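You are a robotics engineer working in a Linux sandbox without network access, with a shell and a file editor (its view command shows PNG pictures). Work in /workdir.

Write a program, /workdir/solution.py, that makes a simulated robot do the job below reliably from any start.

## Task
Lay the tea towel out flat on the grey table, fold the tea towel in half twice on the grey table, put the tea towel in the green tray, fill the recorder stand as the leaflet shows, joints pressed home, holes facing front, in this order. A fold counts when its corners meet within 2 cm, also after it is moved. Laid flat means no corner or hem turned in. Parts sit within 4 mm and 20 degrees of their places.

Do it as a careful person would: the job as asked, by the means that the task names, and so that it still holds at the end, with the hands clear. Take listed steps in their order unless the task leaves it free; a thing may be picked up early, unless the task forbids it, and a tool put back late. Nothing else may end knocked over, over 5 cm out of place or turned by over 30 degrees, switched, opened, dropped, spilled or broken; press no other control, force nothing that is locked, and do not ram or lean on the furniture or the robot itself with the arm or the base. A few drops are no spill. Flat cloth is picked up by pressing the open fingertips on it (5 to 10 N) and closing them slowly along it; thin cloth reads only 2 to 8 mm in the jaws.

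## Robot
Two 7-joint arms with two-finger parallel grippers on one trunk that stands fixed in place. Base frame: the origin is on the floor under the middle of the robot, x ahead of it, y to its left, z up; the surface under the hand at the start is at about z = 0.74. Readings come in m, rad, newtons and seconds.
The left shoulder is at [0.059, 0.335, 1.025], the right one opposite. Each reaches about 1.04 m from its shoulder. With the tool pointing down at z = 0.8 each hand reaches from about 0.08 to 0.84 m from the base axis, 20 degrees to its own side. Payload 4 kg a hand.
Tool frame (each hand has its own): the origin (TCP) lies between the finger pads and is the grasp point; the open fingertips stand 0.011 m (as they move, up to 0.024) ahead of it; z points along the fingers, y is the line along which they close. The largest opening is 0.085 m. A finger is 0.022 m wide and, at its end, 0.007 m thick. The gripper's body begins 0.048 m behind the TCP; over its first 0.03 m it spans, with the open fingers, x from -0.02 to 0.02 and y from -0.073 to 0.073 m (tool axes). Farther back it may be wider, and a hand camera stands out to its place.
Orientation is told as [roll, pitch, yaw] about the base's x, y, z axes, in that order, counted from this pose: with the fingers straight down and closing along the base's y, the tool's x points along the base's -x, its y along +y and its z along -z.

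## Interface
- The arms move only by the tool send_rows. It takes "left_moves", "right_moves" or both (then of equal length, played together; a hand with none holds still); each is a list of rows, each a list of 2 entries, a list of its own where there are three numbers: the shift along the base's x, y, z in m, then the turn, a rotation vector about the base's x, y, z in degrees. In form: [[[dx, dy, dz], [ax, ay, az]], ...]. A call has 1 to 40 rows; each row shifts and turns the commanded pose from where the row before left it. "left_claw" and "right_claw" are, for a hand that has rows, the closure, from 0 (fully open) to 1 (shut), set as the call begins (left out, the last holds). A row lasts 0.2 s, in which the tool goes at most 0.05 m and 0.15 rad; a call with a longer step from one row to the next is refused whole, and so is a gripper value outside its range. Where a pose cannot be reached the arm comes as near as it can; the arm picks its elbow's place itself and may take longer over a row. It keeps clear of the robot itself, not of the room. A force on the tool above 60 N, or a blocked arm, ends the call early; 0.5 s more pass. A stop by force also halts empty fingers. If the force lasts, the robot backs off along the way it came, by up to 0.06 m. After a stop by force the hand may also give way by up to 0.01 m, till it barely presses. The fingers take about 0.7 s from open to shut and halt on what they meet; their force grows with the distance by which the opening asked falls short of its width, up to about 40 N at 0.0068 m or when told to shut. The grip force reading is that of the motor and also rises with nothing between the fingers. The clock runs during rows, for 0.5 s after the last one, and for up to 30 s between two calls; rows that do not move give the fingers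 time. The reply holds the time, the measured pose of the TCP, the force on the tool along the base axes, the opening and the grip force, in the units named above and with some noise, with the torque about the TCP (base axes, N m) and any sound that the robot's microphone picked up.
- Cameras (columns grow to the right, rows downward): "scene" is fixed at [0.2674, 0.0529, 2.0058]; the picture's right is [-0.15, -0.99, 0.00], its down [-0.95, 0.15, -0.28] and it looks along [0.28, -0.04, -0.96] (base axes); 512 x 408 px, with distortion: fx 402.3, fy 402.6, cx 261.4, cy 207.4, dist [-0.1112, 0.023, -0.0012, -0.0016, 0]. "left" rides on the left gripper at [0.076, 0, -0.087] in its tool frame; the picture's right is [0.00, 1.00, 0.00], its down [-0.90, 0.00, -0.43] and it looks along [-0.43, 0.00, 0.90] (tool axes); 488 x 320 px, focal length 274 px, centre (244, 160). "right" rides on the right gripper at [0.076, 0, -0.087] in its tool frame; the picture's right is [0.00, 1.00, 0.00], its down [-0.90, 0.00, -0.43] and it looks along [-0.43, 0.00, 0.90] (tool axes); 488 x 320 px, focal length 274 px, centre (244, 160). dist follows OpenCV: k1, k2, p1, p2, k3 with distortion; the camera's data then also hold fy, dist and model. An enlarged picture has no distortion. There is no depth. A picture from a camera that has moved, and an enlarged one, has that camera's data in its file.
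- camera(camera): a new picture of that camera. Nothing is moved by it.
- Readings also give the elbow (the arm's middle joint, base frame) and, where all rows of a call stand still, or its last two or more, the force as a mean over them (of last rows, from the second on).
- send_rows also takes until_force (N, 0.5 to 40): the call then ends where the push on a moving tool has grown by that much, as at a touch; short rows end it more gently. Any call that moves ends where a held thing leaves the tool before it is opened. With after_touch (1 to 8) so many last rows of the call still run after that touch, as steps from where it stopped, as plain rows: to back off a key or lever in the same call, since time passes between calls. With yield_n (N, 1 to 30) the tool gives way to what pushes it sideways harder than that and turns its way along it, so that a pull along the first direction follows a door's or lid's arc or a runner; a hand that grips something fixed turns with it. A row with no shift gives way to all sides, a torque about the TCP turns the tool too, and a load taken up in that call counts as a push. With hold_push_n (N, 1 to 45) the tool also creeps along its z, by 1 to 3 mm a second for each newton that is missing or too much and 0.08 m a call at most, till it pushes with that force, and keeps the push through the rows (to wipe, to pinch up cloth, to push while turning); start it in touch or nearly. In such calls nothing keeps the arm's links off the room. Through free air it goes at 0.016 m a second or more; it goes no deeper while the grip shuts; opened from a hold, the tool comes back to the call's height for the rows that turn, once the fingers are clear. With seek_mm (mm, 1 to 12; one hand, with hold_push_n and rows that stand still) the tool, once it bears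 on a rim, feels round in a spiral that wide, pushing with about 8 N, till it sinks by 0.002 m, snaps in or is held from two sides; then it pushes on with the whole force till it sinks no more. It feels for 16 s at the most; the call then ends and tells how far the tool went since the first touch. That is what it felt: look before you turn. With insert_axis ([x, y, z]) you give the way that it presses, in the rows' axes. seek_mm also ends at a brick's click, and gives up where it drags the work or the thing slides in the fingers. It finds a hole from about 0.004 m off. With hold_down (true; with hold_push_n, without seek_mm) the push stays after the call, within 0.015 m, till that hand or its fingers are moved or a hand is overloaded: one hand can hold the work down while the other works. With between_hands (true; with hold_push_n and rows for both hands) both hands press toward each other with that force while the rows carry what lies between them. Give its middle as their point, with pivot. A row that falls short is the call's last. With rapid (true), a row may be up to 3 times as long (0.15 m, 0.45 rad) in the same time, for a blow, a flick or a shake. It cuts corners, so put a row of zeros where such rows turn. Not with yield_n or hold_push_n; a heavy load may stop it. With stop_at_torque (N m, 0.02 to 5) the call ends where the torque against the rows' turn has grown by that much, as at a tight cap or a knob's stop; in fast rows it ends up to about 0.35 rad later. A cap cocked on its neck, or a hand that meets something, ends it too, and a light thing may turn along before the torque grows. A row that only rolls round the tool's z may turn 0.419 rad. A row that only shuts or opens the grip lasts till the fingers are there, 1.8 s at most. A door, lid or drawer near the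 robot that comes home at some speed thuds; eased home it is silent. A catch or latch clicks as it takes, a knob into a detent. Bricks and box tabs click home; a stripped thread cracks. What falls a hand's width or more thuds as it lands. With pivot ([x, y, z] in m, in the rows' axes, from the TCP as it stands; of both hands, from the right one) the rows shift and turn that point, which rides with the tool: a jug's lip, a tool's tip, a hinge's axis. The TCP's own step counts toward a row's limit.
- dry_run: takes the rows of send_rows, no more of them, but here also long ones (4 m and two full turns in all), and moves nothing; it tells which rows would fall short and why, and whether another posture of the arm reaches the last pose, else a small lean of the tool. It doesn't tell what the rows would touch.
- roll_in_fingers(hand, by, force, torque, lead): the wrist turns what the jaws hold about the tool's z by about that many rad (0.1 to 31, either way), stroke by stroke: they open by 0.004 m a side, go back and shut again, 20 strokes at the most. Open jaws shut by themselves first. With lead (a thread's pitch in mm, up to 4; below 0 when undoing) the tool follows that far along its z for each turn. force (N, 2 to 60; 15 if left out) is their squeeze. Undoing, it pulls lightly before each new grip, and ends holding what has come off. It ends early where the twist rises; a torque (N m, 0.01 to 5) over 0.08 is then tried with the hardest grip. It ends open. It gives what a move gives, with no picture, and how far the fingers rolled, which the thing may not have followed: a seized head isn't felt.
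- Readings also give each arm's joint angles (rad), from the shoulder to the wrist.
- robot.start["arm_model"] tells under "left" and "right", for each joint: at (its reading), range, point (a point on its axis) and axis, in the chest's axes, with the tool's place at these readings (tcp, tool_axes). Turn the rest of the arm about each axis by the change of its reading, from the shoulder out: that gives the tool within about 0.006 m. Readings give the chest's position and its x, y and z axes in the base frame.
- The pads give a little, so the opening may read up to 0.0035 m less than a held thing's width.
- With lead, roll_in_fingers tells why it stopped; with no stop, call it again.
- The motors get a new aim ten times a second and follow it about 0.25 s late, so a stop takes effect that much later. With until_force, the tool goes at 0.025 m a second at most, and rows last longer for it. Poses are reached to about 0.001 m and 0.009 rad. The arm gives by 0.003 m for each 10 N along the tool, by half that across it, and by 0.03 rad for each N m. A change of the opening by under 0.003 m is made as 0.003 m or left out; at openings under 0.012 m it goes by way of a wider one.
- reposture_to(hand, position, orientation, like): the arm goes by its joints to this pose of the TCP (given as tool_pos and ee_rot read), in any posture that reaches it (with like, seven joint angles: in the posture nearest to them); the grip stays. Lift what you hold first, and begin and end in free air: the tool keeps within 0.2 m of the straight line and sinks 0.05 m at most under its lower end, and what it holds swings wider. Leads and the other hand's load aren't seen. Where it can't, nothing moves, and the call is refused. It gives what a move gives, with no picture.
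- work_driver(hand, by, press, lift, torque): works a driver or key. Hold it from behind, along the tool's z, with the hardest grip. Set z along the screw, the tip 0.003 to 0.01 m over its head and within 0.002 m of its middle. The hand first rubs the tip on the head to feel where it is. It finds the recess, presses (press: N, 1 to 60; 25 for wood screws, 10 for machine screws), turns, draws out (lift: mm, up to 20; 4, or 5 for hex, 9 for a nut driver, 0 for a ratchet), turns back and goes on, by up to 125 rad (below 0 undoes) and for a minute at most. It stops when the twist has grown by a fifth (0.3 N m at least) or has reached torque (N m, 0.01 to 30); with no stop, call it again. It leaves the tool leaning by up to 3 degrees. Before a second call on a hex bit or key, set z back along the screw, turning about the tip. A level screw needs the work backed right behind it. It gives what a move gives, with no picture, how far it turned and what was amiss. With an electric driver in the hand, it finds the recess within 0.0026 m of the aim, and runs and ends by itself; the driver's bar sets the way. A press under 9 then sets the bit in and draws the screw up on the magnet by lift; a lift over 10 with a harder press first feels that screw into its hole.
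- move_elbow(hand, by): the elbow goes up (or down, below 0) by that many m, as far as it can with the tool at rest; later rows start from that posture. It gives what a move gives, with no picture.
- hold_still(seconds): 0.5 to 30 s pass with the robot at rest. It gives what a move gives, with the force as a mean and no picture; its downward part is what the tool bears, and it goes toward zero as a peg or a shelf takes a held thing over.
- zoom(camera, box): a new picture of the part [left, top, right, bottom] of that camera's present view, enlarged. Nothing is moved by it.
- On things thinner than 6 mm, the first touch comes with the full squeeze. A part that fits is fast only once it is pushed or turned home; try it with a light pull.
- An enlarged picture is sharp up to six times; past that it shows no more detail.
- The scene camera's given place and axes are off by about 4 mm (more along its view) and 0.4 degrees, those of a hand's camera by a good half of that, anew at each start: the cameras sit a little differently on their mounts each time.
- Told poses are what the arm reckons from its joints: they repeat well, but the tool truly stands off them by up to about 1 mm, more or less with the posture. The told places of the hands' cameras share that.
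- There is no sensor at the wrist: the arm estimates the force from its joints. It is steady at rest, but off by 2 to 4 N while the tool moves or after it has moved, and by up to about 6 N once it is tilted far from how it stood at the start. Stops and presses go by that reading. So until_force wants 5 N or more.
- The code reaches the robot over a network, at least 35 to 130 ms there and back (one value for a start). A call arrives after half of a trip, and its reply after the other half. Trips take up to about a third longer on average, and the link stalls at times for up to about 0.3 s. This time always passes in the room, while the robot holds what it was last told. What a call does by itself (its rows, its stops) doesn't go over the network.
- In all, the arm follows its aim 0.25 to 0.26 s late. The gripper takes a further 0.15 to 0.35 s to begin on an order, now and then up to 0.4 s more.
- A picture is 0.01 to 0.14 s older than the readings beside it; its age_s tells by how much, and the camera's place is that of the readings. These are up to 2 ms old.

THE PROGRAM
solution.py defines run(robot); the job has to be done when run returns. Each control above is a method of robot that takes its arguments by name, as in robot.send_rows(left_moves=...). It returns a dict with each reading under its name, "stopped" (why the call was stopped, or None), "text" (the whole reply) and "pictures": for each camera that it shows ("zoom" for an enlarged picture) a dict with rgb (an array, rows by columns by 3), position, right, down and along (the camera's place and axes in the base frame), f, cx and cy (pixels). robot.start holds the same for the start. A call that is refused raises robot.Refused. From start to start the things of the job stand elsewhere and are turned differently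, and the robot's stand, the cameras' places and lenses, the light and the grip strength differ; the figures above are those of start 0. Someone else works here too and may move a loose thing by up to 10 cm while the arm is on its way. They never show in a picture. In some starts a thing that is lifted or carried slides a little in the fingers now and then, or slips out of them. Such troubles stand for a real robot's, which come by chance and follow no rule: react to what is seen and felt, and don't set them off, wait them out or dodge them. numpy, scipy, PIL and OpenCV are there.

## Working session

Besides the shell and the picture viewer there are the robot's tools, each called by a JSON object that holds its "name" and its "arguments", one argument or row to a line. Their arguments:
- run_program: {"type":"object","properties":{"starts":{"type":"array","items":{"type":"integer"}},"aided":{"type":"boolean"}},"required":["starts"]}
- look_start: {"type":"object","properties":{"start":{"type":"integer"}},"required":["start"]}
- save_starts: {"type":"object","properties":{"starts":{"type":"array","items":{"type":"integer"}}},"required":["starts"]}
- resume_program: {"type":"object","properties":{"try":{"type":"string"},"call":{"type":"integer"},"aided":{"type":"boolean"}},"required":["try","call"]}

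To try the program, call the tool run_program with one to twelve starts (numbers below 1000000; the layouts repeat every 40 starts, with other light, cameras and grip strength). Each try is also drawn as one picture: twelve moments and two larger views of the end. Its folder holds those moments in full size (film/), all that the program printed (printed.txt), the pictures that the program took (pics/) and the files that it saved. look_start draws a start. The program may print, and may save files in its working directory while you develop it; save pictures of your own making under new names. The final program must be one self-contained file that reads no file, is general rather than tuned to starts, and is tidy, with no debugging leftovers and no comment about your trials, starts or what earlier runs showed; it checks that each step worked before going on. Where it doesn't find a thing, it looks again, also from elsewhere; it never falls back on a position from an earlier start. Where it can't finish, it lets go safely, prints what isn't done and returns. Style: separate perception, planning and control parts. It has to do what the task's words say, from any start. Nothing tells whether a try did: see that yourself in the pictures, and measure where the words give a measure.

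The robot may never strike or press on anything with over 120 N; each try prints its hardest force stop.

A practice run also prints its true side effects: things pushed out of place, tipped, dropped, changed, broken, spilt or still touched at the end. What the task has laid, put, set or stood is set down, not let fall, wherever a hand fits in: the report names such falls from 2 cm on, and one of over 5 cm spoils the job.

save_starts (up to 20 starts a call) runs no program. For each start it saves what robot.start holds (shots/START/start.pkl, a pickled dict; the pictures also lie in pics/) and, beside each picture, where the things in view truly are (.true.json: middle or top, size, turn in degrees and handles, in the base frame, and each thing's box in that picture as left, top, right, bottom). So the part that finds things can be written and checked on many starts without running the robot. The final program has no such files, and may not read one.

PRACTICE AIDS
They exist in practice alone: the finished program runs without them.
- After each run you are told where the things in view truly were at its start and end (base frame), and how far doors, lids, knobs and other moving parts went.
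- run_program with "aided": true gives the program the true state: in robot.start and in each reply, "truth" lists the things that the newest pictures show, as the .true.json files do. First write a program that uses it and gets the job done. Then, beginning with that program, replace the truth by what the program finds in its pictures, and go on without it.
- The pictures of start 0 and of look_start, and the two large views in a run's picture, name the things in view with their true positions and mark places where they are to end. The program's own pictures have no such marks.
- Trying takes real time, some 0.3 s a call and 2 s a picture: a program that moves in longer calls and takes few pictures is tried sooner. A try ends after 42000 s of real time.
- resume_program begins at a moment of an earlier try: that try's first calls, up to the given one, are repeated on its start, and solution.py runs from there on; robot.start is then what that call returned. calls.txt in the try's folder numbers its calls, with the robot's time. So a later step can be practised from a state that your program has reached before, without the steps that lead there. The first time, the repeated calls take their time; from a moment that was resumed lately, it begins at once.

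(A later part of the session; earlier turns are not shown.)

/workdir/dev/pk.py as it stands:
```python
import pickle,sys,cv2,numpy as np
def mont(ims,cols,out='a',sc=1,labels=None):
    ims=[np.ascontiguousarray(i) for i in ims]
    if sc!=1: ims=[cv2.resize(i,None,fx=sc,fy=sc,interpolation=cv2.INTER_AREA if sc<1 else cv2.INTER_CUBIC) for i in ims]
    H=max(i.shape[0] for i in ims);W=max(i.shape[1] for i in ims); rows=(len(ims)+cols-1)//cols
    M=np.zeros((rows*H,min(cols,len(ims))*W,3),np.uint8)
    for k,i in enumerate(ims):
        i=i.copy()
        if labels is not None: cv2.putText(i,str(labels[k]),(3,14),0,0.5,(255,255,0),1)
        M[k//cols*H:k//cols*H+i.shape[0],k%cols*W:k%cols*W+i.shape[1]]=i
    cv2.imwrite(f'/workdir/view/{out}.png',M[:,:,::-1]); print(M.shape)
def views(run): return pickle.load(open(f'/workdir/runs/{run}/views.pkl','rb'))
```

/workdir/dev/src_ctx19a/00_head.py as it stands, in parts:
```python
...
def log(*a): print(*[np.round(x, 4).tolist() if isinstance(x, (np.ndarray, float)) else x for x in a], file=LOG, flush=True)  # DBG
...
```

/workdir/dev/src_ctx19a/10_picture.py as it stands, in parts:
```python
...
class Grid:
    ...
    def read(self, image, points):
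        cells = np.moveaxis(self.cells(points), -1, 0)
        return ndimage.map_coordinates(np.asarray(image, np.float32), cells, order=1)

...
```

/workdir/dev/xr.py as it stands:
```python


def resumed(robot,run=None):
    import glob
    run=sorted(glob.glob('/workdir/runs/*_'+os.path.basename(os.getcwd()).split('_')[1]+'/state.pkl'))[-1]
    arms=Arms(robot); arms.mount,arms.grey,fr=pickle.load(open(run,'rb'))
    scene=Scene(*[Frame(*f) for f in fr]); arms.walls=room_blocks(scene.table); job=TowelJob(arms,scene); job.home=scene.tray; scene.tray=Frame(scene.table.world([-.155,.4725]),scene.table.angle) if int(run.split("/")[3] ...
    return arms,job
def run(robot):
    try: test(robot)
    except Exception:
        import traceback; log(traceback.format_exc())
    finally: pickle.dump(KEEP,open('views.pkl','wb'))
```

```bash
cd /workdir && cat src/90_recorder.py
```

```text
PECKS = [np.zeros(2)] + [reach * heading(angle) for reach, count in ((0.0015, 6), (0.003, 12))
                         for angle in np.arange(count) * 360 / count]
BELOW = {'middle': 'foot', 'head': 'middle'}
FIRST_PUSH = {'rod': 6, 'foot': 40, 'middle': 16, 'head': 16}


class RecorderJob(Worker):
    """Fills the stand with the right hand, in the leaflet's order; the left hand only looks on."""

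    def __init__(self, arms, scene):
        super().__init__(arms, scene)
        self.hold = None
        self.doubted = set()

    @property
    def pose(self):
        return self.arms.pose('right')

    @property
    def held(self):
        part, pose = self.hold
        return carried(part, pose, self.pose)

    def run(self):
        """Returns what is left undone."""
        self.survey_board()
        undone = {}
        for key in LEAFLET_ORDER:
            try:
                if (BELOW.get(key[0]), key[1]) in undone:
                    raise Trouble('the joint below it is missing')
                self.fit(key)
            except Trouble as trouble:
                undone[key] = f'the {key[1]} {key[0]} is not in the stand ({trouble})'
        return list(undone.values())

    def views_round(self, place, distance):
        pictures = (self.look('right', at_height(place, TABLE_Z + 0.06), yaw, 30, distance) for yaw in (325, 250, 110, 35))
        return [picture for picture in pictures if picture]

    def survey_board(self):
        """Finds the board anew, and all loose parts on and about it."""
        pictures = self.views_round(self.scene.board.origin, 0.38)
        self.arms.tune('right', pictures)
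        pictures = [self.arms.tuned('right', picture.data) for picture in pictures]
        self.scene.board = find_board(pictures, self.scene.table) or self.scene.board
        grid = Grid(self.scene.board, (0.56, 0.44), 0.003)
        self.scene.loose = {key: part for key, part in self.scene.loose.items()
                            if box_distance(*grid.frame.local(part.middle), (0.4, 0.3)) > 0}
        for key in sorted(LEAFLET_ORDER, key=lambda key: -PROFILES[key[0]][0, -1]):
            if key not in self.scene.fitted and key not in self.scene.loose:
                self.note(key, self.scene.search(pictures, key, grid))

    def note(self, key, part):
        self.scene.loose.pop(key, None)
        if part:
            self.scene.loose[key] = part

    def seek(self, key):
        """Looks for a part that is not where it was last seen: about the board, then all over the table."""
        self.survey_board()
        for place in (self.scene.stand.origin, self.scene.table.world([-0.08, 0.12])):
            if key not in self.scene.loose:
                self.note(key, self.scene.search(self.views_round(place, 0.42), key, Grid(Frame(place, 0), (0.6, 0.7), 0.003)))
        if key not in self.scene.loose:
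            raise Trouble('it was not found')

    def look_on(self, *view):
        """The left hand's picture, in a list that is empty if there is no place to look from."""
        picture = None
        with contextlib.suppress(Trouble):
            picture = self.look('left', *view)
        self.travel('left', REST['left'])
        return [picture] if picture else []

    def look_at(self, part, yaw):
        return self.look('right', part.at(0.55 * part.length), yaw, 40, 0.2 + part.length / 2, part.length + 0.02,
                         self.scene.parts((part.kind, part.colour)))

    def from_aside(self, part):
        return self.look_on(part.middle, self.scene.stand.angle + 280, 55, 0.36, part.length + 0.05)

    def stand_has_moved(self):
        """Looks for the stand from aside, and notes where it is if that is elsewhere."""
        pictures = self.look_on(at_height(self.scene.stand.origin, STAND_TOP_Z), 280, 40, 0.5) + [self.arms.picture('right')]
        stand = find_stand(pictures, self.scene.table)
        if stand is None:
            raise Trouble('the stand was not found')
        stand = refitted_stand(pictures, stand)[0]
        moved = np.abs(stand.corners(STAND_SIZE) - self.scene.stand.corners(STAND_SIZE)).max() > 0.005
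        if moved:
            self.scene.stand = stand
        return moved

    def fit(self, key):
        """Brings one part onto its seat and makes sure of it there."""
        last = Trouble('no grip on it suits its seat')
        for _ in range(12):
            try:
                log('FIT', key)  # DBG
                if self.hold:
                    self.recover(lying=True)
                if key not in self.scene.fitted:
                    self.advance(key)
                if key in self.scene.fitted:
                    return self.make_sure(self.scene.seat(*key))
            except Trouble as trouble:
                log('TROUBLE', trouble)  # DBG
                last = trouble
                with contextlib.suppress(Trouble):
                    self.recover()
        raise last

    def advance(self, key):
        """Seats the part, or sets it down for a new grip if it lies or faces the wrong way, or else moves what hems it in."""
        part = self.inspect(key)
        transfer = plan_next_move(self.scene, part, self.pose.yaw)
        if transfer is None:
            part = self.inspect(self.neighbour(part))
            transfer = plan_next_move(self.scene, part, self.pose.yaw, to_seat=False)
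        log('plan', transfer)  # DBG
        if transfer is None:
            raise Trouble('there is no room to take it')
        self.take(part, transfer)
        if transfer.seats:
            self.seat(transfer)
        else:
            self.set_down(transfer)

    def neighbour(self, part):
        """The loose part that most hems this one in."""
        apart = {key: part.distance(other.base[None])[0] for key, other in self.scene.loose.items() if other is not part}
        if min(apart.values(), default=1) > 0.12:
            raise Trouble('there is no room to take it')
        return min(apart, key=apart.get)

    def recover(self, lying=False):
        """Backs off and sets down what the hand still holds."""
        raised = eased('right', self.pose.shifted(0.06 * UP), most=10)
        if raised and raised.p[2] < 1.15:
            self.arms.move({'right': raised})
        if self.hold and self.arms.gap('right') > 0.0015:
            spots = free_spots(self.scene, self.held, lying or self.held.axis[2] < 0.5)
            transfer = plan_putting(self.scene, self.held, self.pose, spots)
            if transfer is None:
                raise Trouble('there is no room to set it down')
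            self.set_down(transfer)
        elif self.hold:
            self.note((self.held.kind, self.held.colour), None)
        self.hold = None

    def inspect(self, key):
        """Looks closely at a loose part, from one side after another till its holes show."""
        if key not in self.scene.loose:
            self.seek(key)
        part, pictures = self.scene.loose[key], []
        first = bearing(part.axis) + 60 if not part.upright else self.scene.board.angle if part.front is None else bearing(-part.front)
        yaws = [first + turn for turn in (0, 120, 240, 180, 60, 300)]
        while yaws:
            picture = self.look_at(part, yaws.pop(0))
            if picture is None:
                continue
            pictures.append(picture)
            part = refitted(pictures, part, 0.002, *((0.0002, 1 if part.kind == 'rod' else 0.1) if part.upright else (0.001, 2)))
            log('inspect', part, agreement([picture], [part], 'base'), self.true(key))  # DBG
            if not shows(pictures, part):
                if len(pictures) == 1:
                    continue
                self.note(key, None)
                raise Trouble('it is not where it was seen')
            if part.kind == 'rod' or not part.upright:
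                yaws = yaws if len(pictures) == 1 else []
                continue
            front = hole_direction(picture, part)
            if front is not None:
                settled = part.front is not None or abs(wrap(bearing(front) - bearing(picture.position - part.base))) < 50
                part, yaws = replace(part, front=front), [] if settled else [bearing(-front)]
        self.note(key, part)
        return part

    def take(self, part, transfer):
        self.grip(part, transfer)
        self.arms.go({'right': self.pose.shifted(0.045 * UP)}, step=0.012)
        self.check_hold()

    def grip(self, part, transfer):
        """Checks from just above that the part is still there, and grips it. Glare may hide it, so it is doubted only once."""
        key = part.kind, part.colour
        self.travel('right', transfer.take.shifted(0.075 * UP), hand_balls(transfer.opening), key, opening=transfer.opening)
        picture = self.arms.close_up('right', part.middle, 0.14)
        log('hover', agreement([picture], [refitted([picture], part, 0.001, 0.0002, 0.1)], 'base', .003), refitted([picture], part, 0.001, 0.0002, 0.1), self.true(key))  # DBG
        if key not in self.doubted and not shows([picture], refitted([picture], part, 0.001, 0.0002, 0.1)):
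            self.doubted.add(key)
            raise Trouble('it has been moved')
        self.arms.move({'right': transfer.take}, step=0.015, until_force=12)
        if not self.arms.arrived({'right': transfer.take}):
            raise Trouble('the fingers met something')
        self.arms.stay(['right'], opening=0)
        axis = unit(part.axis - (part.axis @ self.pose.axes[:, 1]) * self.pose.axes[:, 1])
        middle = part.at((self.pose.p - part.base) @ part.axis)
        centred = part.moved(-self.pose.local(middle)[1] * self.pose.axes[:, 1],
                             Rotation.align_vectors([axis], [part.axis])[0].as_matrix(), middle)
        self.hold = centred, self.pose
        self.check_hold()

    def check_hold(self):
        if self.arms.gap('right') < 0.0015:
            raise Trouble('it is not in the fingers')

    def carry(self, transfer):
        self.travel('right', hover_pose(transfer), loaded_balls(self.pose, self.held), (self.held.kind, self.held.colour))
        self.check_hold()

    def look_at_held(self, seat):
        """Sees how the part sits in the fingers; returns the hand's own pictures."""
        aside = self.from_aside(self.held)
        pictures = [self.arms.picture('right'), self.arms.close_up('right', (self.held.base + seat.base) / 2, 0.11)]
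        self.check_hold()
        end_on = length(np.cross(pictures[0].position - self.held.base, self.held.axis)) < 0.035
        if aside or not end_on:
            part, fit = refitted_in_hand(aside if end_on else pictures, aside, self.held, self.pose.p, self.pose.axes)
            log('in hand', self.pose.local(part.base) - self.pose.local(self.held.base), fit, len(aside), part, self.true((part.kind, part.colour)))  # DBG
            if fit > SEEN:
                self.hold = part, self.pose
        return pictures

    def poise(self, target, above):
        """Holds the part in line with the target, a little above it."""
        goal = target.moved(above * UP)
        pose = bringing(self.pose, self.held, goal, self.pose.yaw)
        self.arms.go({'right': pose.shifted(0.004 * UP)}, {'right': pose}, step=0.015)
        for _ in range(3):
            miss = (goal.base - self.held.base)[:2]
            if length(miss) > 0.0005:
                self.arms.move({'right': self.pose.shifted(miss)})

    def push_down(self, by, force, step=0.003):
        """Lowers the hand by so much at most; returns whether it met that force."""
        return bool(self.arms.move({'right': self.pose.shifted(-by * UP)}, step=step, until_force=force))

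    def release(self, opening):
        self.arms.stay(['right'], opening=opening)
        self.hold = None
        way = [self.pose.shifted(0.04 * UP), eased('right', self.pose.shifted(0.075 * UP))]
        self.arms.move(*({'right': pose} for pose in way if pose), step=0.02)

    def set_down(self, transfer):
        """Stands or lays the held part on the table."""
        self.carry(transfer)
        target = replace(transfer.target, front=None)
        self.poise(target, 0.012)
        self.push_down(0.03, 6, 0.002)
        self.note((target.kind, target.colour), replace(target, base=at_height(self.held.base, target.base[2]), front=self.held.front))
        self.arms.stay(['right'], opening=transfer.opening + 0.01)
        self.arms.move({'right': self.pose.backed(0.04)}, step=0.02)
        self.release(transfer.opening + 0.01)

    def bring_to_stand(self, transfer):
        """Carries the part above its seat, and after the stand if that has been moved; returns the seat."""
        key = self.held.kind, self.held.colour
        for _ in range(3):
            self.carry(transfer)
            pictures = self.look_at_held(transfer.target)
            joints = [self.scene.seat(kind, colour) for kind, colour in self.scene.fitted if kind != 'rod']
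            stand, fit = refitted_stand(pictures, self.scene.stand, joints)
            log('stand', stand, fit, self.arms.truth.get('recorder stand', {}).get('centre'))  # DBG
            if fit > SEEN:
                self.scene.stand = stand
            if fit > SEEN or not self.stand_has_moved():
                seat = self.scene.seat(*key)
                return replace(seat, base=socket_place(pictures[-1], seat.base)) if seat.kind == 'rod' else seat
            transfer = plan_putting(self.scene, self.held, self.pose, [self.scene.seat(*key)])
            if transfer is None:
                break
        raise Trouble('the stand has been moved')

    def seat(self, transfer):
        """Feels the held part onto its seat, pushes it home and lets go of it."""
        seat = self.bring_to_stand(transfer)
        rod, depth = seat.kind == 'rod', FIT_DEPTH[seat.kind]
        short = lambda: self.held.base[2] - seat.base[2]
        self.arms.heard = ''
        for peck in PECKS:
            self.poise(seat.moved(at_height(peck, 0.0)), depth + 0.004)
            in_line, met = self.pose, self.push_down(short() + 0.016, FIRST_PUSH[seat.kind])
            self.check_hold()
            log('short', short())  # DBG
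            if not met and self.arms.force('right')[2] < 8:
                raise Trouble('its seat was not felt')
            if short() < depth - (0.008 if rod else 0.003):
                break
        else:
            raise Trouble('it did not go in')
        self.push_home(seat, in_line)
        self.note((seat.kind, seat.colour), None)
        self.scene.fitted.append((seat.kind, seat.colour))
        self.release(transfer.opening)

    def yet_to_snap(self, seat):
        return seat.kind in BELOW and 'snap' not in self.arms.heard

    def push_home(self, seat, in_line):
        """Pushes a held joint down till it snaps in; the hand gives sideways, and is steered back in line."""
        for by in (0.022, 0.01, 0.01):
            if self.yet_to_snap(seat) and self.arms.force('right')[2] < 34:
                self.arms.move({'right': in_line.at_z(self.pose.p[2] - by)}, step=0.002, until_force=40)

    def make_sure(self, seat):
        """Checks a part on its seat; presses it home and turns its holes to the front if need be."""
        if 'snap' not in self.arms.heard and (self.height_over(seat) > 0.004 or self.yet_to_snap(seat)):
            self.press_home(seat)
            if self.yet_to_snap(seat):
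                self.twist(seat, seat)
            if 'snap' not in self.arms.heard and self.height_over(seat) > 0.007:
                raise Trouble('it does not go home')
        if seat.kind != 'rod':
            picture = self.look_at(seat, bearing(-seat.front))
            front = picture and hole_direction(picture, refitted([picture], seat, 0.002, 0.0002, 0.1))
            log('front', front is not None and wrap(bearing(front) - bearing(seat.front)), self.true((seat.kind, seat.colour)))  # DBG
            if front is not None and abs(wrap(bearing(front) - bearing(seat.front))) > 10:
                self.twist(replace(seat, front=front), seat)
                raise Trouble('its holes do not face front')

    def height_over(self, seat):
        """How far above its seat a part stands that has been let go there."""
        pictures = [self.arms.close_up('right', seat.middle, 0.14), *self.from_aside(seat)]
        for turn in (0, 50, None):
            found = refitted_on_seat(pictures, seat, FIT_DEPTH[seat.kind])
            marks = [agreement(own, [found], 'base', 0.002) for own in (pictures, pictures[:1], pictures[-1:])]
            log('seated', found, found.base[2] - seat.base[2], np.array(marks), self.true((seat.kind, seat.colour)))  # DBG
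            if max(marks) > SEEN * (1.7 if seat.kind == 'rod' else 1):
                return found.base[2] - seat.base[2]
            if turn is not None:
                pictures += filter(None, [self.look_at(seat, self.scene.stand.angle - 20 - turn)])
        self.scene.fitted.remove((seat.kind, seat.colour))
        raise Trouble('it is not on its seat')

    def press_home(self, seat):
        """Presses on the part's top with the fingertips, harder than the grip could."""
        log('PRESS')  # DBG
        opening, pose = 0.015 * (seat.kind == 'foot'), pressing(self.scene, seat, self.pose.yaw)
        self.travel('right', pose, hand_balls(WIDEST), (seat.kind, seat.colour), opening=opening)
        self.arms.stay(['right'], 2)
        self.push_down(FIT_DEPTH[seat.kind] + 0.04, 6 if seat.kind == 'rod' else 40, 0.0025)
        self.release(opening)

    def twist(self, part, seat):
        """Grips a part on its seat, which sets it straight, turns it to the front and pushes it home."""
        log('TWIST')  # DBG
        transfer = plan_transfer(self.scene, part, clear_grasps(self.scene, part), [seat], self.pose.yaw)
        if transfer:
            self.grip(part, transfer)
            pose, self.hold = bringing(self.pose, self.held, replace(self.held, front=seat.front), self.pose.yaw), None
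            self.arms.move({'right': pose})
            self.push_home(seat, pose)
            self.release(transfer.opening)

    def true(self, key):  # DBG
        t = self.arms.truth.get('cleaning rod' if key[0] == 'rod' else f'{key[1]} {key[0]} joint')  # DBG
        return t and ('T', t['centre'], t['tilt'], wrap(t['yaw'] - 90))  # DBG
```

```bash
cd /workdir && cat dev/fl.sh dev/cl.sh dev/build.py dev/b.sh; W=200 dev/fl.sh 099_start107 255 282 "      C"
```

```text
#!/bin/bash
# fl.sh RUN lo hi [grep -v pattern]: log between calls
awk -v lo=$2 -v hi=$3 '/^   #/{n=substr($1,2)+0} n>=lo&&n<=hi' /workdir/runs/$1/log.txt | grep -v "${4:-@@@}" | sed -E 's/([^0-9])0\./\1./g; s/, /,/g; s/np.float64//g; s/ t[0-9]+ / /; s/ +/ /g; s/the force on the tool changed by as much as was a/TOUCH/; s/opening=.*room/room/' | cut -c1-${W:-170}
#!/bin/bash
# cl.sh RUN lo hi [keepF]: calls with true corners
awk -v lo=$2 -v hi=$3 '/^   #/{n=substr($1,2)+0} n>=lo&&n<=hi' /workdir/runs/$1/log.txt | sed -E "s/ e\[[^]]*\]//g; $([ -z "$4" ] && echo 's/ F\[[^]]*\]//g;') s/([^0-9])0\./\1./g; s/, /,/g; s/ t[0-9]+ / /; s/ l[01]@-?[0-9]+//g; s/ +/ /g" | awk '/#/{printf "%s", $0; next} /^ C/{print}' | cut -c1-230
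import glob,sys
t=''.join(open(f).read() for f in sorted(glob.glob('/workdir/src/*.py')))
open('/workdir/dev/sol.py','w').write(t)
if 'final' in sys.argv: t=''.join(l for l in t.splitlines(True) if not l.rstrip().endswith('# DBG'))
if 'final' in sys.argv or 'dev' in sys.argv:
    if 'dev' in sys.argv and len(sys.argv)>2: t+=open(sys.argv[2]).read()
    open('/workdir/solution.py','w').write(t.rstrip()+'\n')
#!/bin/bash
cd /workdir; cat dev/xr.py dev/$1.py > /tmp/x.py; python dev/build.py dev /tmp/x.py; python -m py_compile solution.py
 #255 r<[.2729,.139,.7681] y85 l1@175> F[-5.0,.2,5.8] g.0104 e[.12,-.02,1.3] 8 
 #256 r<[.2788,.1387,.7679] y85 l0@175> F[-3.9,-.1,7.3] g.0008 e[.12,-.02,1.3] 8 
 #257 r<[.2796,.1381,.777] y85 l0@-152> F[-1.8,.2,.8] g.0 e[.12,-.02,1.3] 
 #259 r<[.2609,.1388,.7738] y84 l0@-117> F[-1.1,1.4,3.5] g.0461 e[.1,-.02,1.31] 
 #260 r<[.2612,.1392,.7703] y84 l0@-122> F[-1.3,1.1,3.4] g.0461 e[.11,-.02,1.3] 8 
 #261 r<[.2667,.1391,.7703] y84 l0@-122> F[-1.9,.7,2.2] g.034 e[.11,-.02,1.3] 8 
 #262 r<[.2727,.1385,.7708] y85 l0@-122> F[-1.7,.3,2.3] g.0228 e[.11,-.02,1.3] 8 
 #263 r<[.2785,.1376,.7697] y84 l0@-122> F[-2.0,.1,3.2] g.0108 e[.12,-.02,1.3] 8 
 #264 r<[.2841,.1369,.7679] y84 l0@-141> F[-2.2,-.3,4.3] g.0 e[.12,-.02,1.3] 8 
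 #265 r<[.2844,.1374,.7793] y84 l0@-122> F[-1.5,-.2,1.3] g.0 e[.12,-.02,1.3] 
TROUBLE the crease could not be taken
 #267 l<[.2763,.2637,.7664] y175 l47@-95> F[-1.2,.4,-1.7] g.04 e[.32,.53,1.29] r<[.2842,.1364,.7789] y84 l0@16> F[-1.3,.1,1.4] g.04 e[.12,-.02,1.31] 
 #268 l<[.2798,.3077,.8071] y175 l47@-95> F[-.9,.2,-.1] g.04 e[.28,.51,1.33] r<[.2837,.1367,.8396] y84 l0@16> F[-.4,.4,.6] g.04 e[.11,-.05,1.33] 
 #269 l<[.2791,.3861,.8069] y175 l47@-95> F[-.7,-.5,.3] g.04 e[.27,.54,1.32] 
 #270 r<[.3854,-.2429,1.1004] y156 l0@-24> F[-1.1,.8,2.1] g.04 e[.08,-.33,1.45] 
 elbow right .037 .0 .038 dev .0 .9
 #272 r<[.4191,-.3699,1.1006] y180 l0@0> F[-1.8,1.0,.8] g.04 e[.11,-.35,1.44] 
 #273 l<[.58,.1659,1.1091] y180 l25@0> F[-1.2,-1.6,-1.1] g.0848 e[.17,.31,1.43] 
tray Frame(origin=array([.61079287,.16609936]),angle=(-5.244642036933673)) [.611,.169,.755]
 #275 l<[.6212,.2771,.826] y175 l0@-5> F[-.4,-.9,.8] g.03 e[.37,.34,1.31] 
 #276 l<[.6203,.2763,.7771] y175 l0@-5> F[-.3,.4,.5] g.03 e[.39,.34,1.29] 10 
 #277 l<[.6204,.2763,.7774] y175 l0@-5> F[-1.0,.4,.5] g.0028 e[.39,.34,1.29] 
 #278 l<[.5841,.4794,.7771] y199 l0@-116> F[-1.1,-1.0,.2] g.0028 e[.36,.44,1.3] 
 #279 l<[.5841,.4795,.7772] y199 l0@-116> F[-.8,-1.0,.3] g.02 e[.36,.44,1.3] 
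 #280 l<[.5848,.4792,.8376] y199 l0@-134> F[-.6,.4,-.2] g.02 e[.33,.43,1.33] 
 #281 l<[.5891,.3736,1.1082] y180 l26@-0> F[-.8,-.4,.1] g.0853 e[.14,.36,1.44] 
tray Frame(origin=array([.62169585,.37339975]),angle=(19.23277578230359)) [.621,.376,.755]
NOTE ['the towel does not lie folded in the tray (the crease could not be taken)']
```

```bash
cd /workdir && W=220 dev/fl.sh 099_start107 228 257; cat dev/m.py | head -30
```

```text
 #229 l<[.3588,.2593,1.0294] y250 l1@-133> F[-2.0,-1.2,.0] g.072 e[.07,.32,1.45] 
 C [[268,269,-10],[265,275,-7],[265,273,-3],[270,263,-12],.762]
 elbow left .766 .383 .0325 dev .0003 2.1
 elbow left .414 .0 .084 dev .0002 1.7
 #232 l<[.2658,.2762,.8284] y174 l48@-96> F[-1.0,-.3,.0] g.072 e[.27,.49,1.35] 
 C [[268,269,-10],[265,275,-7],[265,273,-3],[270,263,-12],.762]
 #233 l<[.2625,.245,.7514] y174 l53@-96> F[-1.2,-.5,-.6] g.072 e[.34,.56,1.24] 
 C [[268,269,-10],[265,275,-7],[265,273,-3],[270,263,-12],.762]
 #235 l<[.2738,.2371,.7877] y175 l54@-95> F[-1.1,-1.0,-1.1] g.072 e[.32,.54,1.28] 
 C [[273,261,32],[274,268,37],[273,267,38],[274,256,25],.778]
 #237 l<[.2748,.2449,.783] y175 l52@-95> F[-.7,-.7,-1.6] g.054 e[.32,.53,1.28] 
 C [[268,262,28],[269,269,35],[267,267,35],[271,258,21],.775]
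 #238 l<[.2754,.2519,.7778] y174 l50@-96> F[-.8,.2,-.6] g.0372 e[.32,.53,1.29] 
 C [[268,261,27],[268,269,35],[266,267,35],[270,258,21],.775]
 #239 l<[.2754,.2557,.7734] y175 l49@-96> F[-1.4,-.1,-.7] g.0224 e[.32,.53,1.29] 
 C [[268,260,29],[268,267,36],[267,266,37],[270,257,22],.777]
 #240 l<[.2763,.261,.7694] y175 l48@-95> F[-.5,.3,-1.6] g.0104 e[.32,.53,1.29] 
 C [[268,263,26],[269,270,33],[267,268,33],[270,258,21],.775]
 #241 l<[.2763,.2637,.7664] y175 l47@-95> F[-1.1,-.1,-.7] g.0043 e[.32,.53,1.29] 
 C [[268,264,25],[269,271,33],[267,269,32],[270,259,20],.774]
 #243 r<[.256,.0602,.8338] y84 l0@-22> F[-.5,.6,2.4] g.0364 e[.09,-.09,1.37] 
 C [[268,264,25],[269,271,33],[267,269,32],[270,259,20],.774]
 #244 r<[.2564,.1388,.7748] y85 l0@40> F[-.4,.8,2.9] g.0364 e[.1,-.02,1.31] 
 C [[268,264,25],[269,271,33],[267,269,32],[270,259,20],.774]
 #245 r<[.2559,.1397,.7707] y85 l0@40> F[-.5,1.1,3.4] g.0364 e[.1,-.02,1.3] 8 
 C [[268,264,25],[269,271,33],[267,269,32],[270,259,20],.774]
 #246 r<[.2623,.1387,.7708] y85 l0@85> F[-2.6,.5,1.9] g.0244 e[.11,-.02,1.3] 8 
 C [[268,264,25],[269,271,33],[267,269,32],[270,259,20],.774]
 #247 r<[.268,.1385,.7708] y85 l0@85> F[-1.8,.8,1.3] g.0125 e[.11,-.02,1.3] 8 
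 C [[268,264,25],[269,271,33],[267,269,32],[270,259,20],.774]
 #248 r<[.2736,.1383,.7676] y85 l0@118> F[-3.6,.7,5.0] g.0 e[.12,-.02,1.3] 8 
 C [[268,264,25],[269,271,33],[267,269,32],[270,259,20],.774]
 #249 r<[.2743,.1377,.7785] y85 l0@85> F[-1.0,.6,.9] g.0 e[.11,-.02,1.31] 
 C [[268,264,25],[269,271,33],[267,269,32],[270,259,20],.774]
 #251 r<[.2591,.1389,.774] y85 l0@-170> F[-1.1,-.1,3.4] g.0412 e[.11,-.02,1.31] 
 C [[268,264,25],[269,271,33],[267,269,32],[270,259,20],.774]
 #252 r<[.2586,.1393,.7703] y85 l0@-170> F[-.9,.2,3.9] g.0412 e[.11,-.02,1.3] 8 
 C [[268,264,25],[269,271,33],[267,269,32],[270,259,20],.774]
 #253 r<[.2637,.1392,.7702] y85 l0@-170> F[-2.4,.0,2.3] g.0304 e[.11,-.02,1.3] 8 
 C [[268,264,25],[269,271,33],[267,269,32],[270,259,20],.774]
 #254 r<[.269,.1392,.769] y85 l0@-170> F[-2.6,.3,2.5] g.0204 e[.11,-.02,1.3] 8 
 C [[268,264,25],[269,271,33],[267,269,32],[270,259,20],.774]
 #255 r<[.2729,.139,.7681] y85 l1@175> F[-5.0,.2,5.8] g.0104 e[.12,-.02,1.3] 8 
 C [[268,264,25],[269,271,33],[267,269,32],[270,259,20],.774]
 #256 r<[.2788,.1387,.7679] y85 l0@175> F[-3.9,-.1,7.3] g.0008 e[.12,-.02,1.3] 8 
 C [[268,264,25],[269,271,33],[267,269,32],[270,259,20],.774]
 #257 r<[.2796,.1381,.777] y85 l0@-152> F[-1.8,.2,.8] g.0 e[.12,-.02,1.3] 
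 C [[268,264,25],[269,271,33],[267,269,32],[270,259,20],.774]
import sys; sys.path.insert(0,'/workdir/dev')
from pk import *
ims=[];labs=[]
for a in sys.argv[3:]:
    r,c=a.split(':'); V=views(r)
    for k in c.split(','):
        v=next(v for v in V if v['call']==int(k)); ims.append(cv2.resize(v['rgb'],(488,320),interpolation=cv2.INTER_AREA)); labs.append(r.split('start')[1]+'#'+k)
mont(ims,int(sys.argv[1]),sc=float(sys.argv[2]),labels=labs)
```

```bash
cd /workdir && sed -n 255,435p src/60_cloth.py
```

```text
    poses = [tip_pose(hand, at_height(tip + inset * heading(inward), TABLE_Z + TOUCHING), 180 + wrap(inward + 90, 90), obstacles,
                      (0, -30, 30)) for inset in (sweep, 0.004)]
    return None if None in poses else [{hand: pose.shifted(UP * (height + 0.011 * heading(length(pose.lean))[1]))} for pose in poses]


def squaring(towel, obstacles):
    """Legs for two fingertips that stretch the shorter diagonal, farther than it springs back; None if there are none."""
    skew = towel.skew()
    left, right = towel.sheet().corners[[1, 3] if skew > 0 else [0, 2]]
    along, legs = unit(left - right), []
    for inset in (0.045, 0.045 - 0.35 * (abs(skew) + 0.01)):
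        legs.append({hand: tip_pose(hand, at_height(corner - SIDE[hand] * inset * along, TABLE_Z + TOUCHING), 180, obstacles,
                                    (0, -30, 30)) for hand, corner in zip(HANDS, (left, right))})
    return None if any(None in leg.values() for leg in legs) else legs


def dragging(start, goal, turn, obstacles):
    """Legs for one open hand that presses on cloth, slides it to the goal and turns it; None if there are none."""
    options = []
    for hand, yaw in itertools.product(HANDS, range(60, 301, 30)):
        way = np.linspace((*start, yaw - turn / 2), (*goal, yaw + turn / 2), 5)
        poses = [pinch_pose(hand, row[:2], row[2], obstacles) for row in way]
        if None not in poses:
            effort = max(length(pose.lean) for pose in poses) + abs(yaw - 180) / 30 + 5 * (hand == 'right')
            options.append((effort, [{hand: pose} for pose in poses]))
    return min(options, key=lambda option: option[0])[1] if options else None


def holding(frame, height, grips, obstacles):
    """Poses on a frame's y axis, tipped about it no more than need be; `grips` holds each hand's y, yaw and lean along y."""
    for pitch in sorted(range(-36, 37, 3), key=abs) if height > TOUCHING else [0]:
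        leg = {}
        for hand, (y, yaw, lean) in grips.items():
            pose = Pose(at_height(frame.world([0, y]), TABLE_Z + FINGERTIP + height), frame.angle + yaw, lean * frame.axes[1])
            leg[hand] = Pose.of(pose.p, turned(at_height(frame.axes[1], 0.0), pitch) @ pose.axes, pose.yaw)
        if all(in_reach(*item) for item in leg.items()) and (len(leg) == 1 or room_between(leg, DRAG_OPENING) > 0.02) \
                and all(room_for(*item, DRAG_OPENING, obstacles) > 0.012 for item in leg.items()):
            return leg
    return None


def folding(sheet, lane, obstacles):
    """Legs that take up the ends of the middle line, let the halves hang, and draw them onto the lane over the table's edge."""
    crease, hang = sheet.frame, HALF_SIZE[0] - RIDGE
    inward = -0.07 * crease.axes[0] * (crease.origin[0] > 0.5)
    across = np.linspace((*(crease.origin + inward), crease.angle), (*lane.world([-OFF_EDGE, 0]), lane.angle), 5)
    end = max(hang + 0.04, 0.49 - lane.origin[0])
    way = [(-OFF_EDGE, 0.014), (end - 0.01, 0.012), (end, 0.03)]
    stations = [(crease, TOUCHING), (crease, 0.05), *((Frame(row[:2], row[2]), hang + 0.025) for row in across),
                *((Frame(lane.world([x, 0]), lane.angle), height) for x, height in way)]
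    for right_lean, left_lean, left_yaw in itertools.product((0, 8, 16), (0, -8, 8), (270, 90)):
        legs = []
        for frame, height in stations:
            left, right = (sheet.size[1] / 2 - CREASE_INSET[hand] - 0.002 * (height > TOUCHING) for hand in HANDS)
            legs.append(holding(frame, height, {'left': (left, left_yaw, left_lean), 'right': (-right, 270, right_lean)}, obstacles))
        if None not in legs:
            return legs
    raise Trouble('the middle of the towel is out of reach')


def side_pose(hand, frame, point, roll=0, lean=SCOOP_LEAN, opening=0):
    """A hand that leans in from its own side of a frame, with its lower fingertip at a point: x, y and height.

    It leans farther than asked where its wrist would come too near the shoulder.
    """
    for more in range(16):
        pose = Pose(at_height(frame.world(point[:2]), TABLE_Z + point[2]), frame.angle + 180 + SIDE[hand] * roll,
                    -SIDE[hand] * (lean + more) * frame.axes[1])
        pose = pose.shifted(pose.axes @ [0, SIDE[hand] * opening / 2, -finger_reach(opening)])
        if wrist_span(hand, pose) > 0.285:
            break
    return pose


def ledge(table, from_y):
    """The first place, going left along the table's front edge, at which the left hand can get under a corner that juts out."""
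    for y in np.linspace(from_y, 0.32, 16):
        frame = Frame(table.world([-TABLE_SIZE[0] / 2, y]), table.angle)
        if length(side_pose('left', frame, (-QUARTER.overhang, -0.015, 0)).lean) < SCOOP_LEAN + 3.5:
            break
    return frame


def at_ledge(edge, stack):
    """The middle of a folded towel whose near left corner juts out at the ledge."""
    return edge.world(stack.size[::-1] * [0.5, -0.5] - [stack.overhang, 0])


def scooping(edge, depth):
    """Poses that lift an overhanging corner on the lower finger, and poses by opening that shut the upper finger on it."""
    under, low = -0.002 - 0.66 * depth, -0.028
    way = [(-0.02, y, height) for y, height in ((0.018, 0.05), (0.018, low), (under, low), (under, 0.009), (-depth, 0.009))]
    held = (-0.008, -depth, 0.009)
    return ([side_pose('left', edge, point, opening=SCOOP_OPENING) for point in way + [held]],
            {opening: side_pose('left', edge, held, opening=opening) for opening in (0.054, 0.037, 0.022, 0.01, 0)})


def turning(half, goal, holder, obstacles):
    """Legs that slide the halved towel round, the left hand pressing on it and the right one, at `holder`, gripping its crease."""
    legs = []
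    for *origin, angle in np.linspace((*half.origin, half.angle), (*goal.origin, goal.angle), 7):
        frame = Frame(np.array(origin), angle)
        right = Pose.of(at_height(frame.world(half.local(holder.p)), holder.p[2]), turned(UP, angle - half.angle) @ holder.axes)
        legs.append({'left': pinch_pose('left', frame.world([0, 0.105]), angle + 270, obstacles), 'right': right})
    if any(leg['left'] is None for leg in legs):
        raise Trouble('the halved towel cannot be turned')
    return legs


def flipping(edge, tips, ends):
    """Legs that turn the near end of the towel over onto the far one; the fingertips go from `tips` to the x in `ends`."""
    way = [(0.07, 0.035, 40, 52, 5), (0.28, 0.083, 75, 62, 18), (0.54, 0.122, 100, 65, 26), (0.78, 0.096, 130, 60, 32),
           (0.91, 0.052, 158, 50, 37), (0.96, 0.02, 176, 45, 40), (1, 0.018, 178, 45, 40)]
    legs = []
    for part, height, roll, *leans in way:
        outward = 0.004 * part - 0.001 - 0.008 * heading(roll)[1]
        legs.append({hand: side_pose(hand, edge, (x + part * (ends[hand] - x), y + SIDE[hand] * outward, height), roll, lean)
                     for (hand, (x, y)), lean in zip(tips.items(), leans)})
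    return legs


def pitched(hand, pose):
    """The pose, tipped about the edge of its fingertips no more than the arm needs."""
    for pitch in sorted(range(-70, 71, 2), key=abs):
        option = Pose.of(pose.backed(-FINGERTIP).p, pose.axes @ turned([1, 0, 0], pitch), pose.yaw).backed(FINGERTIP)
        wrist = option.backed(WRIST_TO_TCP).p - SHOULDER[hand]
        if length(wrist) < 0.7 and forearm_to(wrist) @ option.axes[:, 2] > -0.2:
            return option
    raise Trouble('the tray is out of reach')


def nipping(edge, corner):
    """The right hand's pose astride the overhanging end of the second crease."""
    x, y = edge.local(corner) + [0.026, 0.016]
    return Pose(at_height(edge.world([max(x, 0.002) - NIP_OPENING / 2, y]), TOUCH_Z + 0.005), edge.angle + 90)


def stowing(edge, tips, shift):
    """Legs that lift the folded towel by its hems, held at `tips`, till it hangs, and lay it down again `shift` away.

    The left hand lies nearly level while the towel hangs, or it would twist the corners.
    """
    way = [(0, 0.02, 0.05, 25, 54), (0, 0.09, 0.14, 60, 72), (0, 0.16, 0.19, 80, 78), (0, 0.18, 0.245, 85, 80),
           (1, 0.205, 0.245, 85, 80), (1, 0.21, 0.2, 85, 80), (1, 0.125, 0.17, 70, 77), (1, 0.065, 0.13, 55, 72),
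           (1, 0.022, 0.075, 30, 56), (1, -0.004, 0.025, 0, 33)]
    legs = []
    for part, ahead, height, roll, lean in way:
        left, right = (tips[hand] + part * shift + [ahead, 0] for hand in HANDS)
        behind = (right[0] - left[0]) * heading(-roll)
        poses = {'left': side_pose('left', edge, (*left, height), roll, lean),
                 'right': Pose(at_height(edge.world([left[0] + behind[0], right[1]]), TABLE_Z + height + behind[1]),
                               edge.angle + 90).backed(FINGERTIP)}
        legs.append({hand: pitched(hand, pose) for hand, pose in poses.items()})
    return legs


def laying(grips, facing, lane):
    """Legs that lift the grips until the towel hangs free, and lay it the way that the hem faces; None if there are none.

    Where a part of the hem hangs loose beyond a grip, the hands drift the other way, so that it trails.
    """
    places = [grip.place for grip in grips.values()]
    width = length(places[0] - places[-1])
    drift = sum(SIDE[hand] * (width / 2 - 0.1) for hand, grip in grips.items() if grip.lean)

    def pose(hand, lean, x, height):
        place = lane.world([x, SIDE[hand] * width / 2 + drift * max(1 - height / 0.13, -1)])
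        yaw = lane.angle + grips[hand].laid_yaw
        return tip_pose(hand, at_height(place, TABLE_Z + height), yaw, near_lean=lean) if height else pinch_pose(hand, place, yaw, (), lean)

    if facing > 0:
        x = hem_line(lane) - 0.05
        way = [(x - 0.06, 0.22), (x - 0.12, 0.4), (-OFF_EDGE, 0.4), *np.linspace((-OFF_EDGE, 0.27), (x - 0.08, 0.05), 4), (x, 0)]
    else:
        way = [(0.16, 0.22), (0.3, 0.4), (0.52, 0.38), *np.linspace((0.45, 0.31), (0.18, 0.05), 4), (0.11, 0)]
    for apart in (0, 4, 8, 12, 18):
        leans = {hand: grip.lean - apart * SIDE[hand] * np.sign(heading(grip.laid_yaw)[1]) for hand, grip in grips.items()}
        legs = [{hand: pose(hand, lean, *station) for hand, lean in leans.items()} for station in way]
        if all(None not in leg.values() and (len(leg) == 1 or room_between(leg, 0) > 0) for leg in legs):
            return legs
    return None
```

```bash
cd /workdir && grep -n "NOTE ledge" runs/099_start107/log.txt | cut -c1-200; python dev/m.py 3 1 099_start107:228,250,258,266 099_start106:$(python - <<'E'
import sys; sys.path.insert(0,'/workdir/dev')
from pk import *
V=views('099_start106')
print(','.join(str(v['call']) for v in V if v['hand']=='right')[-7:])
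E
)
```

```text
338:NOTE ledge [[276, 2], [-20, -5], [-26, -197], [271, -195]] CALLS 187
408:NOTE ledge [[177, -15], [-21, -2], [-24, -151], [173, -145]] CALLS 228
(640, 1464, 3)
```

View /workdir/view/a.png

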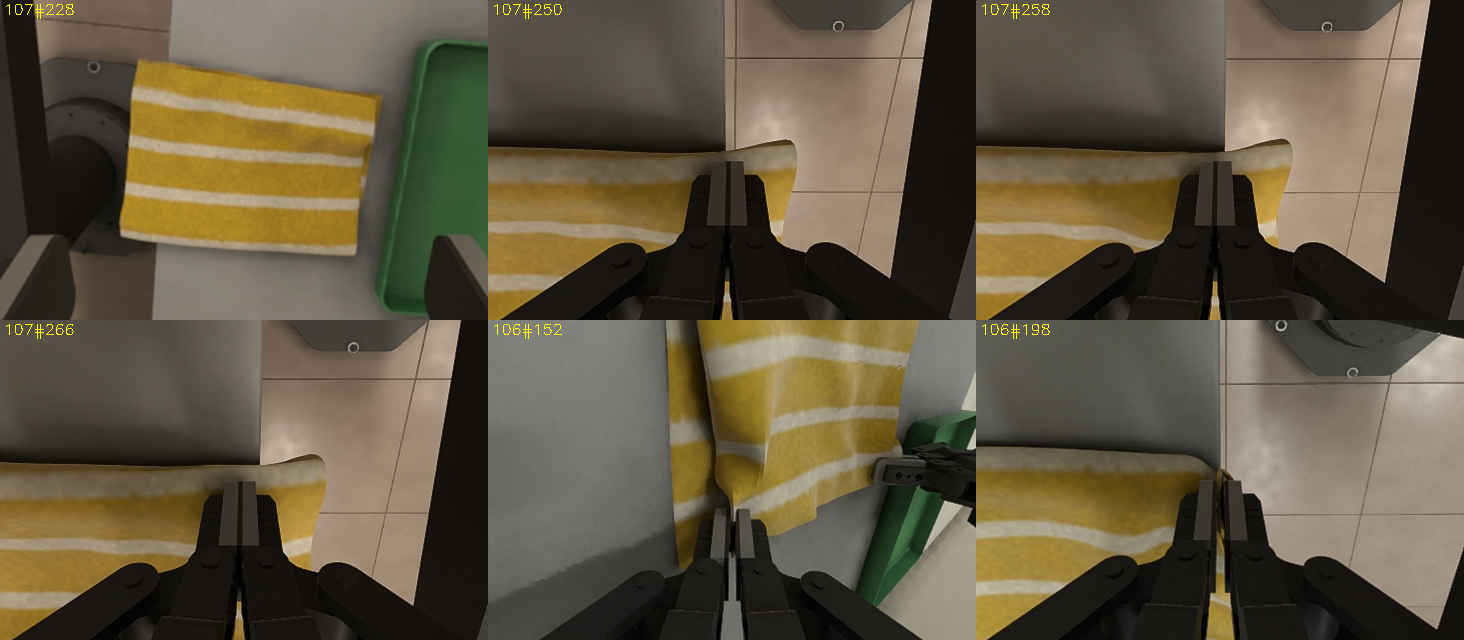

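```bash
cd /workdir && ls runs | sed 's/_start.*//' | uniq -c | tail -14; grep -l "crease could not be taken" runs/*/log.txt; grep -n "NIP_OPENING\|^QUARTER\|^HALF\|^TOUCH\|^FINGERTIP" src/*.py | head -20; cat > dev/f19.py <<'E'
import sys,glob,re
for p in sys.argv[1:]:
  for f in sorted(glob.glob(f'/workdir/runs/{p}*/log.txt')):
    L=open(f).read().splitlines(); out=[]; led=None
    for i,l in enumerate(L):
        if l.startswith('NOTE ledge'): led=eval(l[11:l.index('CALLS')])
        m=re.match(r'   #(\d+) t\d+ r<\[(.*?)\] y(\d+) l.*?> F\[(.*?)\] g([\d.]+) e\[.*?\] *(\S*)',l)
        if m and 60<int(m[3])<120 and led and led[0][0]<230:
            z=float(m[2].split(',')[2]); g=float(m[5])
            if m[6]=='8' and g>.035 : out.append(f'[{led[2][0]}] z{1000*(z-.74):.1f}')
            elif m[6]=='8' and g<.009: out.append(f'z{1000*(z-.74):.1f}')
            elif m[6]=='' and g<.012: out.append(f'g{1000*g:.1f}')
    if out: print(f.split('/')[-2].replace('_start','_'),' '.join(out))
E
python dev/f19.py 095 096 097 098 099
```

```text
      1 086
      1 087
      1 088
      2 089
      2 090
      2 091
      1 092
      6 093
     12 094
     12 095
      3 096
     12 097
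      1 098
     12 099
runs/099_start107/log.txt
src/30_towel.py:3:HALF_SIZE = TOWEL_SIZE * [0.5, 1]
src/30_towel.py:4:QUARTER_SIZE = TOWEL_SIZE[::-1] / 2
src/60_cloth.py:2:FINGERTIP = 0.022
src/60_cloth.py:3:TOUCH_Z = TABLE_Z + 0.029
src/60_cloth.py:12:NIP_OPENING = 0.036
src/60_cloth.py:18:TOUCHING = TOUCH_Z - TABLE_Z - FINGERTIP
src/60_cloth.py:30:HALF, QUARTER = Stack(HALF_SIZE, 2, 0.022, 0.019), Stack(QUARTER_SIZE, 4, 0.025, 0.025)
src/60_cloth.py:389:    return Pose(at_height(edge.world([max(x, 0.002) - NIP_OPENING / 2, y]), TOUCH_Z + 0.005), edge.angle + 90)
src/80_towel.py:492:        self.travel('right', pose.shifted([0, -0.08, 0.06]), hand_balls(NIP_OPENING), opening=NIP_OPENING)
src/80_towel.py:494:            start, opening = pose.shifted(deeper / 2 * self.ledge.axes[0]), NIP_OPENING + deeper
095_122 [-22] z26.2 z27.8 z27.8 g3.2
095_123 [-28] z27.1 z28.7 g3.6
095_125 [-26] z26.5 z27.7 g2.0
095_128 [-25] z29.4 z29.6 g2.0 g0.0
095_150 [-26] z26.5 z27.4 g3.2
095_152 [-25] z27.3 z29.5 g2.0
095_154 [-30] z27.3 z27.5 g2.0
095_157 [-24] z29.4 z28.7 g3.3
096_41 [-28] z30.6 z28.6 [-28] z25.9 z26.7 z26.7 g2.0
096_44 [-26] z27.8 z27.5 g3.2
096_47 [-27] z30.3 z27.6 g2.5 g0.0 g0.0 g0.0 [-23] z28.5 z27.7 g3.7 g0.0 g0.0 g0.0 g0.0
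097_50 [-24] z26.3 z28.2 g2.0
097_54 [-24] z28.4 z29.6 g2.0
097_55 [-26] z27.3 z29.0 g6.1
097_56 [-33] z27.9 z30.7 g5.6
097_58 [-27] z26.3 z27.0 g2.0
097_61 [-25] z26.8 z27.8 g2.0
097_63 [-26] z29.5 z28.8 g2.1
097_64 [-27] z28.0 z28.0 g2.0 g0.0 g0.0
097_89 [-29] z28.9 z29.0 g2.8
097_92 [-29] z26.8 g11.5
099_105 [-27] z28.4 z27.8 g0.0 [-27] z25.8 z27.6 g2.3
099_106 [-28] z28.4 z28.6 g3.0
099_107 [-24] z30.7 z27.6 g0.0 [-24] z30.3 z27.9 g0.0 [-24] z30.3 z27.9 g0.0
099_108 [-25] z27.8 z29.6 g1.5
099_109 [-26] z28.7 z28.3 g2.0
099_111 [-27] z28.9 z29.0 g3.2
099_113 [-29] z27.9 z28.1 g2.9
099_115 [-27] z27.9 g10.9
099_116 [-26] z28.5 z27.6 g2.1
099_118 [-26] z29.3 z29.1 [-26] z26.4 z28.5 g2.5
099_119 [-24] z28.9 z28.3 g2.6
099_56 [-27] z28.0 z27.5 g1.6
```

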